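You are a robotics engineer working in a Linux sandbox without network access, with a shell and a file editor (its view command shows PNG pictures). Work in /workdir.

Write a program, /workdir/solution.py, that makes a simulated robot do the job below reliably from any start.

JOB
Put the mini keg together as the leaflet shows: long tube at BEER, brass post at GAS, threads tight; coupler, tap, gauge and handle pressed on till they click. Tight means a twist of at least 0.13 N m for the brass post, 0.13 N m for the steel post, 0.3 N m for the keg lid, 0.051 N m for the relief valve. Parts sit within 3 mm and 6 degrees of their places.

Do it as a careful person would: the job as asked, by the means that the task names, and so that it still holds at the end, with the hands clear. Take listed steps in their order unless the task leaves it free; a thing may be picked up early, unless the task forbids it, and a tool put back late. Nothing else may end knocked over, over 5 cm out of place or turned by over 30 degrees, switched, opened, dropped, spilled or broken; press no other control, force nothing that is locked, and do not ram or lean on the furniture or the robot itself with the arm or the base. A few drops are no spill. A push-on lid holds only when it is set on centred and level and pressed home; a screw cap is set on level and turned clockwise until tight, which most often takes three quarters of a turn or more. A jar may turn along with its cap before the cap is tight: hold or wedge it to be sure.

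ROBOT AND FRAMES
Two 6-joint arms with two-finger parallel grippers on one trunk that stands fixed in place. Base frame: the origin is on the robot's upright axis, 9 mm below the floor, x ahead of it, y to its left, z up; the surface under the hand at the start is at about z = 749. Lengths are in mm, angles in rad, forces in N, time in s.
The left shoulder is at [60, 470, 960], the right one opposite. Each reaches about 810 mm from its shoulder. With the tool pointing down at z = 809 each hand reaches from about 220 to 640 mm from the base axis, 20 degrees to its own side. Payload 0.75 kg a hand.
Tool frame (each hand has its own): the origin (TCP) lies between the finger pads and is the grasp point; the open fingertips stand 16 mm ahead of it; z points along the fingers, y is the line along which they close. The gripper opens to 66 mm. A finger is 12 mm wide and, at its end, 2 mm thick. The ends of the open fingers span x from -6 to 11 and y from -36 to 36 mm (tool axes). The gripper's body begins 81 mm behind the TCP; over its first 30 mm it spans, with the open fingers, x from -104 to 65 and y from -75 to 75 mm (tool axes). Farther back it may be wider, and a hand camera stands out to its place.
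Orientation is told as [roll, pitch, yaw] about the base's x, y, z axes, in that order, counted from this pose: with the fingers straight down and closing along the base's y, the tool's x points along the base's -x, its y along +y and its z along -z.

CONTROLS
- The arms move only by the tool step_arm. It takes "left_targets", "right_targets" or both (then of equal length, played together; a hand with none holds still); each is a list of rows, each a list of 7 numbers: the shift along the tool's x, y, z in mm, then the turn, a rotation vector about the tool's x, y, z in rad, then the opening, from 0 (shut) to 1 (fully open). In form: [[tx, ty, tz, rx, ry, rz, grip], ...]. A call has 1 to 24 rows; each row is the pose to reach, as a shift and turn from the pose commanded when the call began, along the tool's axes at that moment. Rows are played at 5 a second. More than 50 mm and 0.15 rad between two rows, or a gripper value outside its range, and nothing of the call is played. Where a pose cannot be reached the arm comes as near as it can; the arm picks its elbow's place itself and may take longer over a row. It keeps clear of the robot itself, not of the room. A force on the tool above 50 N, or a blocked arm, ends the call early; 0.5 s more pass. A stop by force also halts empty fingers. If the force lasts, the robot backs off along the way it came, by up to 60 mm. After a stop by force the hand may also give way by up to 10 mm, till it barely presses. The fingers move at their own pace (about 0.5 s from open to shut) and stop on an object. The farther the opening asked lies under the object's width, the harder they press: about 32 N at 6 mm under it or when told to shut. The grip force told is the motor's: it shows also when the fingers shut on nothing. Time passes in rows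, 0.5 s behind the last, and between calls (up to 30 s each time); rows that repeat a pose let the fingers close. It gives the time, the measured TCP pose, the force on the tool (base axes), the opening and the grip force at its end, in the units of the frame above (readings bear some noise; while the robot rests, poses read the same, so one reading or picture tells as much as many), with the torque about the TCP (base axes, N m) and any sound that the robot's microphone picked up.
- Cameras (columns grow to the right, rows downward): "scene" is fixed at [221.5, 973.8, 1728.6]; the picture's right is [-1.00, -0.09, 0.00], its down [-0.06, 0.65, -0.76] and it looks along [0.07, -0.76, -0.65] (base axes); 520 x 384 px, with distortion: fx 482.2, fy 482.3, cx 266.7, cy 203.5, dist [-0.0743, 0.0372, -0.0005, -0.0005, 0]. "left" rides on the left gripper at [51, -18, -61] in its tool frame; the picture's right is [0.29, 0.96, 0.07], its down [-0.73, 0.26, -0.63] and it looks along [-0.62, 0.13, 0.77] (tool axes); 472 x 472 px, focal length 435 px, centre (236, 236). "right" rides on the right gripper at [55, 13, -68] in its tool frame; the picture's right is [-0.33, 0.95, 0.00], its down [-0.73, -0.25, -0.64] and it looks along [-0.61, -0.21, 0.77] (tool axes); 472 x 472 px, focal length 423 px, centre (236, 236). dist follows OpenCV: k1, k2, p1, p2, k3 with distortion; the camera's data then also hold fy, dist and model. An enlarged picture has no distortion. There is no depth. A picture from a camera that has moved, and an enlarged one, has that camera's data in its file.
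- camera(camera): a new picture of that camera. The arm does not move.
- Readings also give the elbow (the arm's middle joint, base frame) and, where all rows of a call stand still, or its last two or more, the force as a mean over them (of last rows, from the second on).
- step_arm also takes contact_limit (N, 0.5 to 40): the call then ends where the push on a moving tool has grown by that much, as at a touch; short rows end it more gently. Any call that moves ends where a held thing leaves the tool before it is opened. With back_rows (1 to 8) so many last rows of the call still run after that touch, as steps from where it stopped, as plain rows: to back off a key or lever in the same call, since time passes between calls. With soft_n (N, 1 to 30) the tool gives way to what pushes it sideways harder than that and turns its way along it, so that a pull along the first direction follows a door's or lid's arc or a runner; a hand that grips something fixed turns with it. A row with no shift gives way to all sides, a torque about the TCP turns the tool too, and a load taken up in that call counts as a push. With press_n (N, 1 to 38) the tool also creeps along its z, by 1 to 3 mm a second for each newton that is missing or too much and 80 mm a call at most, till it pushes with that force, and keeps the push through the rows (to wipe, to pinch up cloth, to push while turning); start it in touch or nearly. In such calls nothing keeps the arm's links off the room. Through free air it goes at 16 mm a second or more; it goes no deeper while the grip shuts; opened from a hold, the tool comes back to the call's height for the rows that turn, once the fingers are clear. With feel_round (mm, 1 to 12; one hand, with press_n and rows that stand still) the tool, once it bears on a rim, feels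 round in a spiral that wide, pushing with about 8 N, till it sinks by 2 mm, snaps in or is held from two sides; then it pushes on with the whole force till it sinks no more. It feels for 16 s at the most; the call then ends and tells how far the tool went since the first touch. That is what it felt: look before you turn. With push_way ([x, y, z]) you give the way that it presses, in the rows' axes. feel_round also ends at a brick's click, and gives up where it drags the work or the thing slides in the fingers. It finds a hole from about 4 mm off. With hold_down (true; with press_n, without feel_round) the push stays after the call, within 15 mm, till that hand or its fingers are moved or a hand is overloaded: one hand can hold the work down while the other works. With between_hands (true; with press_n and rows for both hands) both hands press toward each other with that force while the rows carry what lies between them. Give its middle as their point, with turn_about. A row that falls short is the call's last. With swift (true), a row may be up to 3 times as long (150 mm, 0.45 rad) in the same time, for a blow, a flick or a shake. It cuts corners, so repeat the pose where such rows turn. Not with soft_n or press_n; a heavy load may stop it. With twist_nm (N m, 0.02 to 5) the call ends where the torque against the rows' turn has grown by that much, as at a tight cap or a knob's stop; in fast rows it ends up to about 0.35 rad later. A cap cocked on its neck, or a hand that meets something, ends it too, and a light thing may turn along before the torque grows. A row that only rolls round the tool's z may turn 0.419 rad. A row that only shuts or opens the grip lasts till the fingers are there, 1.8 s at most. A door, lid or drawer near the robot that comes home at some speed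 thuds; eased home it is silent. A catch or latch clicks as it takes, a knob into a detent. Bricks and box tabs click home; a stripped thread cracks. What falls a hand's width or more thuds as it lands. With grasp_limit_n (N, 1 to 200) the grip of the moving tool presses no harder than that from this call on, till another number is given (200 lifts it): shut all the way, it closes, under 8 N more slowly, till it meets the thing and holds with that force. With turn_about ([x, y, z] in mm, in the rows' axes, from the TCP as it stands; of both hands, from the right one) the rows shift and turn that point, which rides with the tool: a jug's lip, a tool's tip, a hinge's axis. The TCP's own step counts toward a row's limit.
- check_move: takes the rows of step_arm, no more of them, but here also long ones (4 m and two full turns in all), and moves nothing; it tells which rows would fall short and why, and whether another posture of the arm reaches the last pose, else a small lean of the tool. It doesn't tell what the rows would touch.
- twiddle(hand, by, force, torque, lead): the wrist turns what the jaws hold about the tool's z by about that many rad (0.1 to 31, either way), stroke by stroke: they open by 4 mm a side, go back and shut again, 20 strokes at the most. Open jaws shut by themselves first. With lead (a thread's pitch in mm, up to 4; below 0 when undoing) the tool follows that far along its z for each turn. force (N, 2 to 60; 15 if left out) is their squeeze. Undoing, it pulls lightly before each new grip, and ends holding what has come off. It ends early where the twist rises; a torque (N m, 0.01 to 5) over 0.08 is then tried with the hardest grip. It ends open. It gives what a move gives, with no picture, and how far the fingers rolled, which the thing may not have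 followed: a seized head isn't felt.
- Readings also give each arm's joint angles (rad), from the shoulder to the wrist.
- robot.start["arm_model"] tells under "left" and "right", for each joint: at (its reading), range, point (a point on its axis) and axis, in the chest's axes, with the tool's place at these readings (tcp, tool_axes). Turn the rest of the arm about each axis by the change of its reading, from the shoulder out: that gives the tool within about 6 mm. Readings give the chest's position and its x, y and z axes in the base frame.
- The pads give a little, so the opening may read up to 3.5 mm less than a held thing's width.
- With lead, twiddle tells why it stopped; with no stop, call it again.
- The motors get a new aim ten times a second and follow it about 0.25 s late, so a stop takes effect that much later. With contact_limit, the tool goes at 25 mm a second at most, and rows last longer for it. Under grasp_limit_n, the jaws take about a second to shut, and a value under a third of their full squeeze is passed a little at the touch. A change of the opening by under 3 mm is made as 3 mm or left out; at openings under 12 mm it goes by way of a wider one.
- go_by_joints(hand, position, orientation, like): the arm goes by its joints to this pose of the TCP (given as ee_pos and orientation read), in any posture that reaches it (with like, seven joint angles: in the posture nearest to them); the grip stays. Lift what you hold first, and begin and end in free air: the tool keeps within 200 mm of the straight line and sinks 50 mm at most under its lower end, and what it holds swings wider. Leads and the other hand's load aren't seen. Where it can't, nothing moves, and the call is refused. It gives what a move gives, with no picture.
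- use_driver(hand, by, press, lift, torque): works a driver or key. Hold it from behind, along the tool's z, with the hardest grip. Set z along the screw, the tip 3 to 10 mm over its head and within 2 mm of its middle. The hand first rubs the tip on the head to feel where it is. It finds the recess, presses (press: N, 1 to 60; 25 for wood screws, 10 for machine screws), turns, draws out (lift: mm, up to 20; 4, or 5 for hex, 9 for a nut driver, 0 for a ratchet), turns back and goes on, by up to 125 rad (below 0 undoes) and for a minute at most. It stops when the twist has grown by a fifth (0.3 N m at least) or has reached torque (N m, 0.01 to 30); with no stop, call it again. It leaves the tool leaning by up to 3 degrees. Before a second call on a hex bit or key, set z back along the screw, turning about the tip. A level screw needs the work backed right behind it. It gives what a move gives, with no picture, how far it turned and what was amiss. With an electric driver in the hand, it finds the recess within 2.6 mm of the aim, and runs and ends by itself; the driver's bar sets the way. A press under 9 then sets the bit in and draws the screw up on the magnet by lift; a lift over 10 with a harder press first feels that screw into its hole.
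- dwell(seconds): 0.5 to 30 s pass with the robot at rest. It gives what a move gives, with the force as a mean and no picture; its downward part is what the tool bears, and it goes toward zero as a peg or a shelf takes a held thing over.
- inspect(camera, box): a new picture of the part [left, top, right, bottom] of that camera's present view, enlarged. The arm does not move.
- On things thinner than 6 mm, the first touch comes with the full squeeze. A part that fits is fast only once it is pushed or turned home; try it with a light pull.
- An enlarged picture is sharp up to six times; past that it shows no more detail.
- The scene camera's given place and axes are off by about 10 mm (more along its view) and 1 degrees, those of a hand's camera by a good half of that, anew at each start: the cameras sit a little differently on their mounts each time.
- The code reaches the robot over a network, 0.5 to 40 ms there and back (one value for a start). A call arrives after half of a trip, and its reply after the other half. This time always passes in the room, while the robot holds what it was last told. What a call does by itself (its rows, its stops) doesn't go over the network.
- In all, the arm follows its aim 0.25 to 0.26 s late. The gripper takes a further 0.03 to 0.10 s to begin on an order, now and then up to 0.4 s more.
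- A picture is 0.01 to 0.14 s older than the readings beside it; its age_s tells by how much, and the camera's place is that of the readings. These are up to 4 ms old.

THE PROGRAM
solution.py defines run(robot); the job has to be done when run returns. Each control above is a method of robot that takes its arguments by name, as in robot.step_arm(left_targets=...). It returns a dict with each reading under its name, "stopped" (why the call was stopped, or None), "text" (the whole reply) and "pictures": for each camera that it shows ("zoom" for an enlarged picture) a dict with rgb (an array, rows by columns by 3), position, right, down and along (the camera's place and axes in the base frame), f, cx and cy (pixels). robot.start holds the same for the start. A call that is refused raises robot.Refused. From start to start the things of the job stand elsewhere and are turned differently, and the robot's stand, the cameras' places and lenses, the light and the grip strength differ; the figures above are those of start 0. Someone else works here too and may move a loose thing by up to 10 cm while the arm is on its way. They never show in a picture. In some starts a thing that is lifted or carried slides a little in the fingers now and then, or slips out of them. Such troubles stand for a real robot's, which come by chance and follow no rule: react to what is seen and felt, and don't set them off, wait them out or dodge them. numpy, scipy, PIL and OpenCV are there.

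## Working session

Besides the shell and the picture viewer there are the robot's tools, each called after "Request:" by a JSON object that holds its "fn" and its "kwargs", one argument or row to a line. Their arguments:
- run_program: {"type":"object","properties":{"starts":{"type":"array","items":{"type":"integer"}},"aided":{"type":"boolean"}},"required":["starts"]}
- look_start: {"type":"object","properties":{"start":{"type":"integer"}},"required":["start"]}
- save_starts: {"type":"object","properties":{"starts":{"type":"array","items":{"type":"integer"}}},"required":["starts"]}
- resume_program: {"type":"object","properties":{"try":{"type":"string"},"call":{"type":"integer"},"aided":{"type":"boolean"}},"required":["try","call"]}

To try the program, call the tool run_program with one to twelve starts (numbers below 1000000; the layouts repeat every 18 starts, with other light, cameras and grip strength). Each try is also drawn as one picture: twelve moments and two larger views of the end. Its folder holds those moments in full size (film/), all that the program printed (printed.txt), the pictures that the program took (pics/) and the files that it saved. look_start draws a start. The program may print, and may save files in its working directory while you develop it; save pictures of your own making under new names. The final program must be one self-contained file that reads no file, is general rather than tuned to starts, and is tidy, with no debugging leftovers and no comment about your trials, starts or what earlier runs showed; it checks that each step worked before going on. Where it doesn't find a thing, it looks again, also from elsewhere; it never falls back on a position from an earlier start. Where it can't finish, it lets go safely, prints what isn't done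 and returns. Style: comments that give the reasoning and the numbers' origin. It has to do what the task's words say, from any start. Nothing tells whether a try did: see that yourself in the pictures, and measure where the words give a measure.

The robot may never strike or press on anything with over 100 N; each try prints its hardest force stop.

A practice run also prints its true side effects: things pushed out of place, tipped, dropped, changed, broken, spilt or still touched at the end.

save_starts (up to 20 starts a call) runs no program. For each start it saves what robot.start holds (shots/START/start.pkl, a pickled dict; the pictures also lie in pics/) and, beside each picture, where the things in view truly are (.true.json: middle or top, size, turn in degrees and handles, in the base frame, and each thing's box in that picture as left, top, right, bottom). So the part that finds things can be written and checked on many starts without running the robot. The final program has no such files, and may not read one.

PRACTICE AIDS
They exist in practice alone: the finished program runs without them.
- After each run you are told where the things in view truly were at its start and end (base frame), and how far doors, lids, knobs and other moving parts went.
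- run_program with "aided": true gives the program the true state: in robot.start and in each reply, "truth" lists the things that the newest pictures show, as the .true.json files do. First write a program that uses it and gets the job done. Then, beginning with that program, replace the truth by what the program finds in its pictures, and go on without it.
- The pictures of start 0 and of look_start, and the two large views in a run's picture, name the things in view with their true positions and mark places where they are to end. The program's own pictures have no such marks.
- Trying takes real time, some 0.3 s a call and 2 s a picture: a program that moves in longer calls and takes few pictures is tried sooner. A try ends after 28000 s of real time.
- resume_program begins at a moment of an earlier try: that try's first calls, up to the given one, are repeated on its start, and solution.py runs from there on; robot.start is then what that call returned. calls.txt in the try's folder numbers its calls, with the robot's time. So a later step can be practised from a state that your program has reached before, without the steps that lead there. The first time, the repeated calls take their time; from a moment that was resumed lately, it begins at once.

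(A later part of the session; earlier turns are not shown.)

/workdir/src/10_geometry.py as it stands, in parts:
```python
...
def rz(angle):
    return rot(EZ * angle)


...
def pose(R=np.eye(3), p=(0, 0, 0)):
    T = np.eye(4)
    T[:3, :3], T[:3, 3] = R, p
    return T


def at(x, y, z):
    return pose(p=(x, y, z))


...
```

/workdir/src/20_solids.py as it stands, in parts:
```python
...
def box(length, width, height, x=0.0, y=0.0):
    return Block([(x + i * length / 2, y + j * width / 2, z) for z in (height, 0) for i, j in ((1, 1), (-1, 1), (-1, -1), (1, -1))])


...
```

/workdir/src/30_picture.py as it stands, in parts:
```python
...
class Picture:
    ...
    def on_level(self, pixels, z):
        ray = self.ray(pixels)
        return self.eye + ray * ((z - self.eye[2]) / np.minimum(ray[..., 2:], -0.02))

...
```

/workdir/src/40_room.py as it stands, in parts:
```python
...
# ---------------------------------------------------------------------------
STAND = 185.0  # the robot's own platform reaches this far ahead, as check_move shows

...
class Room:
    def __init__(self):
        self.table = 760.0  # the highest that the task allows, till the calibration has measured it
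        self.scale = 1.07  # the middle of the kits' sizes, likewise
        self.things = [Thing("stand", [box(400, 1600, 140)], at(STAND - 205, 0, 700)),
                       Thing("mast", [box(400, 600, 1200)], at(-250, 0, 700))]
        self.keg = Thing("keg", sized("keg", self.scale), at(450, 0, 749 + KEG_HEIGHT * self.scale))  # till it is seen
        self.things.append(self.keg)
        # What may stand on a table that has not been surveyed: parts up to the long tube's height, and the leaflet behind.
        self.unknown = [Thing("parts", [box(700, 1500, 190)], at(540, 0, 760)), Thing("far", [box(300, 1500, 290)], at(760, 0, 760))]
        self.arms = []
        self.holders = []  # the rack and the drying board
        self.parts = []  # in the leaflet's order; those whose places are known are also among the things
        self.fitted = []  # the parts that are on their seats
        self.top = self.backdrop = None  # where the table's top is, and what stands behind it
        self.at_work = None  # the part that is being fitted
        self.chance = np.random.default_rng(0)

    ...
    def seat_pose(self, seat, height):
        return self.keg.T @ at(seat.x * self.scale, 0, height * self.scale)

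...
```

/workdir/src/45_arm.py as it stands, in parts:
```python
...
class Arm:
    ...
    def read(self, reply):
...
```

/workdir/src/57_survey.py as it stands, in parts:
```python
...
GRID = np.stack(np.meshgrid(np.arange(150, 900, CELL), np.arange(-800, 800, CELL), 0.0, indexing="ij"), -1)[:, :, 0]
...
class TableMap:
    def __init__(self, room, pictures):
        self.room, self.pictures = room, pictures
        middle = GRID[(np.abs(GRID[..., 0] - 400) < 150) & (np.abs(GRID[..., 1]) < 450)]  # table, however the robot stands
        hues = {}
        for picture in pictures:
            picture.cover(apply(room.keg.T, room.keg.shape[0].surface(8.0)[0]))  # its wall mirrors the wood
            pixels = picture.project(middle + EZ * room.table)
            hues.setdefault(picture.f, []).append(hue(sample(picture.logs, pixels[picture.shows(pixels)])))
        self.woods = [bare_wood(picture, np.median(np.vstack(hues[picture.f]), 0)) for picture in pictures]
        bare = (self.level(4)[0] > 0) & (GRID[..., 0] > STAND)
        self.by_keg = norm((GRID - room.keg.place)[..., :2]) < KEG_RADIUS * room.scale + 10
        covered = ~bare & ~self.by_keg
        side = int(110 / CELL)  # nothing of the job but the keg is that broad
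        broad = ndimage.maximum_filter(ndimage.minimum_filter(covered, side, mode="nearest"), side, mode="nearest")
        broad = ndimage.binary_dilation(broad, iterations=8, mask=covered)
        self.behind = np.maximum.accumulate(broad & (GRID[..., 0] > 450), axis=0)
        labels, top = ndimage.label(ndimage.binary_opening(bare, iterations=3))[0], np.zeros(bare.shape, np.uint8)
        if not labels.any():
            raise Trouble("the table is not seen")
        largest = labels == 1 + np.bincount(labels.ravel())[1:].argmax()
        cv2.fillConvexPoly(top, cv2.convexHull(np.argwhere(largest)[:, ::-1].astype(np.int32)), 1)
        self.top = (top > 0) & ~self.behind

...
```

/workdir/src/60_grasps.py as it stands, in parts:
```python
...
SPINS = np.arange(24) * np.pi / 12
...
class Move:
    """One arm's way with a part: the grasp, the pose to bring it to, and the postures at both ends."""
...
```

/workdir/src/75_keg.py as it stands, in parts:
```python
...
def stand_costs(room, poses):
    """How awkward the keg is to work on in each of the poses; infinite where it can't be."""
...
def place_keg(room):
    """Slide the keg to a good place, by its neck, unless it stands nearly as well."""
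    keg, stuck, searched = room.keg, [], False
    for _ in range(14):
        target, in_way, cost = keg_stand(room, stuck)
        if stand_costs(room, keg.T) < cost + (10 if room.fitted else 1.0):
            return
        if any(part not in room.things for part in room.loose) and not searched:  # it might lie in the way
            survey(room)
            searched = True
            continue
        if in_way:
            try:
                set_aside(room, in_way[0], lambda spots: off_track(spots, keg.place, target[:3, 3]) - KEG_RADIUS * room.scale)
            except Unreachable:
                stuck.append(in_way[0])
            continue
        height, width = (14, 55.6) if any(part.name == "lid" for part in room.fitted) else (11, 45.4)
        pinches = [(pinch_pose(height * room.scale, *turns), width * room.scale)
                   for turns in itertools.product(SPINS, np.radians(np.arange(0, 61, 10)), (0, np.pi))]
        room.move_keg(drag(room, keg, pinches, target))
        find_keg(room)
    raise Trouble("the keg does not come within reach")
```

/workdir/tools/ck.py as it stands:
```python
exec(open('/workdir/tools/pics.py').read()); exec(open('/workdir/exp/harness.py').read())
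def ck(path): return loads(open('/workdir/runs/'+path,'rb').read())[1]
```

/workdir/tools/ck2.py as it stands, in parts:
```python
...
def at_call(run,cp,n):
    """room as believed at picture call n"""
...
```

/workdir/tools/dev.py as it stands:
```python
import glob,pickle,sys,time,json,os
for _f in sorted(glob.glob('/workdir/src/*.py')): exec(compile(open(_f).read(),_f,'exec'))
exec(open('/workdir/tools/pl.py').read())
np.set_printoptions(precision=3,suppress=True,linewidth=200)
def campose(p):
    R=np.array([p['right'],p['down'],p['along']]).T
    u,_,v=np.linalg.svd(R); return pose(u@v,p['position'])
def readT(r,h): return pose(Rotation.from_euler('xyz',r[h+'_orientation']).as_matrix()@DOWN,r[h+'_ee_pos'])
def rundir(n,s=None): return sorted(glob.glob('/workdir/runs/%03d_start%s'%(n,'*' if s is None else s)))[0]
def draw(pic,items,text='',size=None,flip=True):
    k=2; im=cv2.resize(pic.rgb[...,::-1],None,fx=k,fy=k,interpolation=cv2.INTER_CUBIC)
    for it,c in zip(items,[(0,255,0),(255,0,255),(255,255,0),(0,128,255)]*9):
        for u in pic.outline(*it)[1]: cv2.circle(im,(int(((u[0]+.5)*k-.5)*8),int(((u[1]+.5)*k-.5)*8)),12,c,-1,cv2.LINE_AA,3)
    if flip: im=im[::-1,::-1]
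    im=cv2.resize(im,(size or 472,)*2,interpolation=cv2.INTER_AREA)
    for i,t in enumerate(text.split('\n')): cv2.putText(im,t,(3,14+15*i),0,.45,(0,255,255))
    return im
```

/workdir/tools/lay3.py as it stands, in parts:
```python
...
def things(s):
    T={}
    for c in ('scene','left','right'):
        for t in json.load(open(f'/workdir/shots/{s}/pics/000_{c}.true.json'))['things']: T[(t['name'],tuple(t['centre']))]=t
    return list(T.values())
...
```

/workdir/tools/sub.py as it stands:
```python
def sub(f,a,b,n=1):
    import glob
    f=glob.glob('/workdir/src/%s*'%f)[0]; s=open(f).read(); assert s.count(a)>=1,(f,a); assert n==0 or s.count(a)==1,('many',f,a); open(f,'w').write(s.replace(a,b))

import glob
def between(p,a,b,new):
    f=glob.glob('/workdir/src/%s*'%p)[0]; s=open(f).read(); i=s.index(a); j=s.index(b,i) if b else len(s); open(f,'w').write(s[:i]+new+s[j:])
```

```bash
cd /workdir && sed -n 12,22p exp/e9.py; cat > /tmp/t5.py <<'EOF'
exec(open('/workdir/tools/ck2.py').read())
room,P=at_call('044_start41','p8',1464); a,b=P(1462,1464)
for p,pts in ((a,[(0,222),(400,48),(0,35),(105,0)]),(b,[(98,0),(400,368),(165,0),(400,275)])):
    for z in (760,780,800,820,840): print(z,p.on_level((400-np.array(pts))*p.size[0]/400,z)[:,:2].round().tolist())
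EOF
python3 /tmp/t5.py; grep -l "120" runs/01[0-9]_start0/printed.txt | head -3
```

```text
        for x in (120,170,190,200,210,220,230,240):
            log(x,y,probe(robot,R,[(300,y,1000),(x,y,1000)]+[(x,y,z) for z in np.arange(900,730,-10)],DOWN))
    a=L; a.grip(66); s=room.scale
    T=pose(rz(heading(keg.T[:3,0])+np.pi)@DOWN,keg.place+EZ*18.5)
    a.travel(best(a,shifted(T,EZ*30))); a.line(T,4,2); log('err',difference(a.tool,T),a.force)
    a.grip(0); log(a.width,a.reply['left_grasp_force'],a.force)
    for dz in (3,6,10,20,30):
        a.line(shifted(T,EZ*dz),4,3); log(dz,difference(a.tool,T),a.force,a.torque,a.width); robot.camera(camera='scene'); log(robot.truth['mini keg'])
    T2=nudged(T,np.array([70,0,0,0,0,-0.7]))
    a.line(shifted(T2,EZ*30),8,3); log(a.force); robot.camera(camera='scene'); log(robot.truth['mini keg'])
    a.line(T2,4,3); log(a.force); a.grip(66); a.line(shifted(T2,EZ*60),8,3); log(a.force); park(a)
760 [[165.0, -32.0], [164.0, 122.0], [84.0, 1.0], [86.0, 43.0]]
780 [[181.0, -34.0], [180.0, 105.0], [108.0, -5.0], [109.0, 33.0]]
800 [[197.0, -37.0], [196.0, 88.0], [132.0, -10.0], [133.0, 24.0]]
820 [[213.0, -40.0], [213.0, 71.0], [155.0, -16.0], [157.0, 14.0]]
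840 [[229.0, -42.0], [229.0, 53.0], [179.0, -22.0], [180.0, 4.0]]
760 [[174.0, -69.0], [164.0, 118.0], [153.0, -54.0], [147.0, 92.0]]
780 [[179.0, -47.0], [169.0, 127.0], [160.0, -32.0], [154.0, 104.0]]
800 [[183.0, -24.0], [175.0, 137.0], [166.0, -11.0], [161.0, 115.0]]
820 [[188.0, -2.0], [180.0, 147.0], [172.0, 11.0], [167.0, 126.0]]
840 [[193.0, 21.0], [186.0, 156.0], [178.0, 32.0], [174.0, 138.0]]
```

```bash
cd /workdir && cat > /tmp/e.py <<'EOF'
exec(open('tools/sub.py').read())
sub('40','''STAND = 185.0  # the robot's own platform reaches this far ahead, as check_move shows''','''STAND = 177.0  # the robot's own platform, a slab from z = 772 to 840, reaches this far ahead''')
sub('40','box(400, 1600, 140)], at(STAND - 205, 0, 700))','box(400, 1600, 68)], at(STAND - 200, 0, 772))')
sub('57','(GRID[..., 0] > STAND)','(GRID[..., 0] > STAND + 8)')
sub('75','''        if stand_costs(room, keg.T) < cost + (10 if room.fitted else 1.0):
''','''        settled = room.fitted and not any(part.cramped for part in room.loose)  # then a move risks more than it gains
        if stand_costs(room, keg.T) < cost + (10 if settled else 1.0):
''')
EOF
python3 /tmp/e.py; grep -n STAND src/*.py | wc -l; cat > /tmp/t5.py <<'EOF'
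exec(open('/workdir/tools/ck2.py').read())
room,P=at_call('044_start41','p8',1464); room.things[0]=Room().things[0]
p=room.parts[9]; m=Move(room,p,[(room.seat_pose(p.seat,p.seat.loose)@pose(rz(t)),0) for t in SPINS],35)
EOF
python3 /tmp/t5.py; tools/L 044 39 300 800 | grep -vE "aim|SPOT|keg 0| in \[" | cut -c1-150 | head -70
```

```text
3
#303 squeeze long tube 7.0 8.52 [0. 0. 0.]
#310 in hand 0.77 28.99 0.8 [1.84 -1.64 0.91 -0.01 -0.01 -0.] [65.00 -3.55 29.20]
#310 sits [4.84 29.20 0.01 -1.82]
#316 in hand 0.73 38.62 0.8 [2.81 -2.51 -1.89 -0.02 -0.01 -0.] [61.96 -3.29 12.55]
#316 sits [3.86 12.55 0.02 -1.83]
#330 in hand 0.67 38.45 0.8 [1.22 -1.45 -1.50 -0.00 -0.00 0.] [62.70 -1.76 11.85]
#330 sits [2.00 11.85 0.01 -1.84]
#342 in hand 0.67 38.45 0.8 [1.41 -1.60 -2.56 -0.01 -0.01 0.] [61.95 -1.66 11.92]
#342 sits [2.11 11.92 0.01 -1.83]
#350 in hand 0.68 38.44 0.8 [1.42 -1.22 -2.40 -0.01 -0.00 0.] [62.33 -1.46 11.75]
#350 sits [1.73 11.75 0.01 -1.83]
#364 in hand 0.59 38.44 0.8 [1.30 -1.52 -2.03 -0.01 -0.01 0.] [62.09 -1.71 11.91]
#364 sits [2.1 11.91 0.01 -1.84]
#378 in hand 0.53 38.49 0.8 [2.06 -2.51 -2.05 -0.02 -0.01 0.00] [61.80 -2.67 12.34]
#378 sits [3.24 12.34 0.02 -1.82]
#384 in hand 0.48 36.38 0.8 [-3.34 3.92 1.29 0.02 0.02 -0.00] [64.74 4.16 14.97]
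#384 sits [5.32 14.97 0.03 -1.83]
#398 in hand 0.56 36.37 0.8 [-4.16 4.32 2.61 0.03 0.02 -0.00] [64.77 5.43 15.46]
#398 sits [6.71 15.46 0.04 -1.83]
#412 in hand 0.65 38.48 0.8 [2.45 -2.32 -2.04 -0.01 -0.01 0.] [61.93 -2.34 12.19]
#412 sits [2.83 12.19 0.02 -1.83]
#420 in hand 0.64 38.41 0.8 [0.67 -1.03 -1.95 -0.00 -0.00 0.] [62.07 -1.31 11.78]
#420 sits [1.69 11.78 0.00 -1.83]
#430 in hand 0.57 38.47 0.8 [1.91 -2.09 -2.11 -0.01 -0.01 0.] [61.86 -2.47 12.26]
#430 sits [2.99 12.26 0.02 -1.82]
#440 in hand 0.50 36.41 0.8 [-3.03 3.16 1.30 0.02 0.02 -0.00] [64.46 3.86 15.20]
#440 sits [4.87 15.20 0.03 -1.82]
#454 in hand 0.55 35.38 0.8 [-4.34 4.59 2.24 0.03 0.02 -0.00] [63.92 5.61 15.81]
#454 sits [6.66 15.81 0.04 -1.83]
#454 TROUBLE the long tube does not go on 
#458 plan long tube left 0.65 True tilt 1.21 7.0 [378.39 79.07 797.72] 1.0
#465 in hand 0.50 28.99 0.8 [-0.07 0.03 1.65 0. 0.00 -0.] [62.61 1.91 27.88]
#465 sits [2.26 27.88 0.00 -1.83]
#477 in hand 0.70 38.53 0.8 [2.36 -2.18 -1.16 -0.01 -0.01 0.] [61.69 -2.83 12.42]
#477 sits [3.45 12.42 0.02 -1.83]
#483 in hand 0.64 38.52 0.8 [2.04 -2.12 -2.30 -0.01 -0.01 0.] [61.56 -2.41 12.30]
#483 sits [3.07 12.30 0.02 -1.83]
#489 in hand 0.55 38.66 0.8 [2.46 -2.82 -2.16 -0.02 -0.01 -0.] [61.62 -3.09 12.52]
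#489 sits [3.76 12.52 0.02 -1.83]
#501 in hand 0.48 38.50 0.8 [1.16 -1.86 -1.96 -0.01 -0.01 0.00] [61.73 -2.03 12.14]
#501 sits [2.60 12.14 0.01 -1.82]
#507 in hand 0.43 36.45 0.8 [-1.59 2.36 -0.00 0.01 0.01 -0.] [63.95 2.27 13.64]
#507 sits [2.92 13.64 0.01 -1.82]
#513 in hand 0.50 38.51 0.8 [1.71 -1.69 -1.75 -0.01 -0.01 0.] [61.89 -2.21 12.15]
#513 sits [2.71 12.15 0.01 -1.82]
#521 in hand 0.46 36.45 0.8 [-4.26 4.30 2.04 0.03 0.02 -0.00] [64.60 4.84 15.54]
#521 sits [6.01 15.54 0.04 -1.83]
#535 in hand 0.50 36.50 0.8 [-3.29 3.36 2.22 0.02 0.02 -0.] [64.91 3.52 15.74]
#535 sits [4.76 15.74 0.02 -1.83]
#549 in hand 0.58 38.66 0.8 [2.98 -3.46 -1.68 -0.02 -0.02 0.] [61.53 -3.69 12.79]
#549 sits [4.44 12.79 0.02 -1.84]
#563 in hand 0.54 38.64 0.8 [1.94 -1.82 -1.90 -0.01 -0.01 0.] [61.54 -2.86 12.48]
#563 sits [3.54 12.48 0.02 -1.83]
#577 in hand 0.45 36.49 0.8 [-1.14 1.24 0.29 0.00 0.00 -0.] [64.14 0.81 14.09]
#577 sits [1.80 14.09 0.01 -1.83]
#587 in hand 0.55 38.48 0.8 [1.4 -1.74 -1.84 -0.01 -0.01 0.] [62.04 -1.51 11.85]
#587 sits [1.91 11.85 0.01 -1.82]
#601 in hand 0.48 38.51 0.8 [1.95 -2.10 -1.87 -0.01 -0.01 0.] [61.81 -2.49 12.27]
#601 sits [3.03 12.27 0.01 -1.83]
#601 TROUBLE the long tube does not go on 
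#606 plan long tube left 0.65 True tilt 1.17 7.0 [378.38 78.94 797.72] 1.0
#613 in hand 0.21 16.06 0.95 [-17.27 -46.95 3.72 -0.28 0.10 0.03] [21.34 -0.04 28.69]
#613 sits [50.39 28.69 0.30 -1.78]
#620 in hand 0.26 19.73 0.8 [1.62 14.27 2.82 0.08 -0.00 -0.00] [75.01 2.38 31.41]
#620 sits [15.83 31.41 0.08 -1.83]
#634 in hand 0.25 20.36 0.8 [4.96 45.59 9.95 0.29 -0.03 -0.01] [101.67 12.02 22.32]
#634 sits [47.44 22.32 0.29 -1.82]
#641 in hand 0.30 28.85 0.8 [-3.48 1.56 1.80 0.01 0.02 0.] [64.36 4.35 26.79]
#641 sits [5.63 26.79 0.02 -1.83]
#653 in hand 0.52 38.69 0.8 [3.11 -3.55 -0.69 -0.02 -0.02 -0.] [61.17 -4.05 12.99]Traceback (most recent call last):
  File "/tmp/t5.py", line 3, in <module>
    p=room.parts[9]; m=Move(room,p,[(room.seat_pose(p.seat,p.seat.loose)@pose(rz(t)),0) for t in SPINS],35)
                       ~~~~^^^^^^^^^^^^^^^^^^^^^^^^^^^^^^^^^^^^^^^^^^^^^^^^^^^^^^^^^^^^^^^^^^^^^^^^^^^^^^^^
  File "/workdir/src/60_grasps.py", line 176, in __init__
    raise Unreachable(f"no grasp brings the {part.name} to its place")
Unreachable: no grasp brings the coupler to its place
```

```bash
cd /workdir && python3 tools/pics.py 044:39 4 330 309 310 315 316 329 330 383 384 >/dev/null; cat tools/pics.py | tail -25
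```

```text
#!/usr/bin/env python3
"""pics.py RUN[:start] cols size calls... [-o] -> /tmp/m.png ; pictures by CALL number (a-b ranges); -o overlays the model as believed at the time"""
exec(open('/workdir/tools/dev.py').read())
def load_run(spec):
    d=rundir(*map(int,str(spec).split(':'))); calls,looks=pickle.load(open(d+'/calls.pkl','rb'))
    files=sorted(glob.glob(d+'/pics/*_zoom.png'),key=lambda f:int(os.path.basename(f).split('_')[0]))
    ns=[c[0] for c in calls if c[1]=='inspect']; F=dict(zip(ns,files[-len(ns):] if ns else []))
    return d,{c[0]:c for c in calls},looks,F
def get_pic(looks,F,n):
    L=looks[n]; p=Picture(dict(rgb=cv2.imread(F[n])[...,::-1].copy(),f=L['f'],cx=L['centre'][0]+.5,cy=L['centre'][1]+.5),L['camera'])
    for finger in fingers(L['width']): p.cover(apply(L['tool'],np.vstack([finger[:4],finger[:4]+1.4*(finger[4:]-finger[:4])])))
    return p
if __name__=='__main__' and 'pics.py' in sys.argv[0]:
    d,C,looks,F=load_run(sys.argv[1]); ims=[]
    for a in sys.argv[4:]:
        if a=='-o': continue
        r=list(map(int,a.split('-')))
        for n in sorted(F):
            if r[0]<=n<=r[-1] and n in looks:
                L=looks[n]; p=get_pic(looks,F,n); it=[(placed(SHAPES[k],np.eye(4),L['scale']),T) for k,T,h in L['things'] if k in SHAPES] if '-o' in sys.argv else []
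                ims.append(draw(p,it,'%d %s'%(n,L['side']),int(sys.argv[3])))
    grid(ims,int(sys.argv[2])); print(len(ims))
```

View /tmp/m.png

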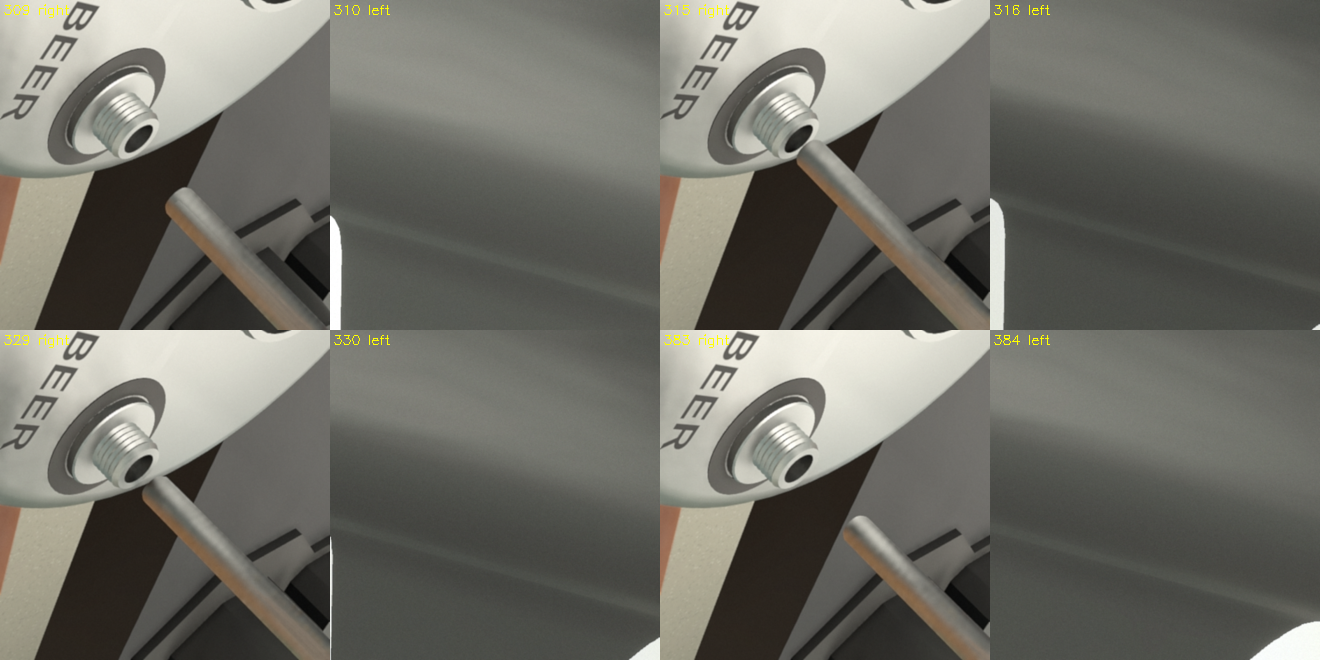

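```bash
cd /workdir && wc -l src/*.py && ls runs | tail -30
```

```text
    12 src/00_head.py
    92 src/10_geometry.py
   168 src/20_solids.py
   120 src/25_parts.py
   189 src/30_picture.py
   109 src/35_chain.py
   133 src/40_room.py
   322 src/45_arm.py
   113 src/50_calibration.py
   113 src/55_recognise.py
   138 src/57_survey.py
   182 src/60_grasps.py
   201 src/62_looking.py
   218 src/65_handling.py
   155 src/70_setting.py
   150 src/72_fastening.py
    78 src/75_keg.py
   111 src/80_job.py
  2604 total
044_start41
044_start42
044_start43
044_start44
044_start45
044_start46
044_start47
044_start48
045_start37
045_start38
045_start39
045_start40
045_start41
045_start42
045_start43
045_start44
045_start45
045_start46
045_start47
045_start48
046_start37
046_start38
046_start39
046_start40
046_start42
046_start43
046_start44
046_start46
046_start47
046_start48
```

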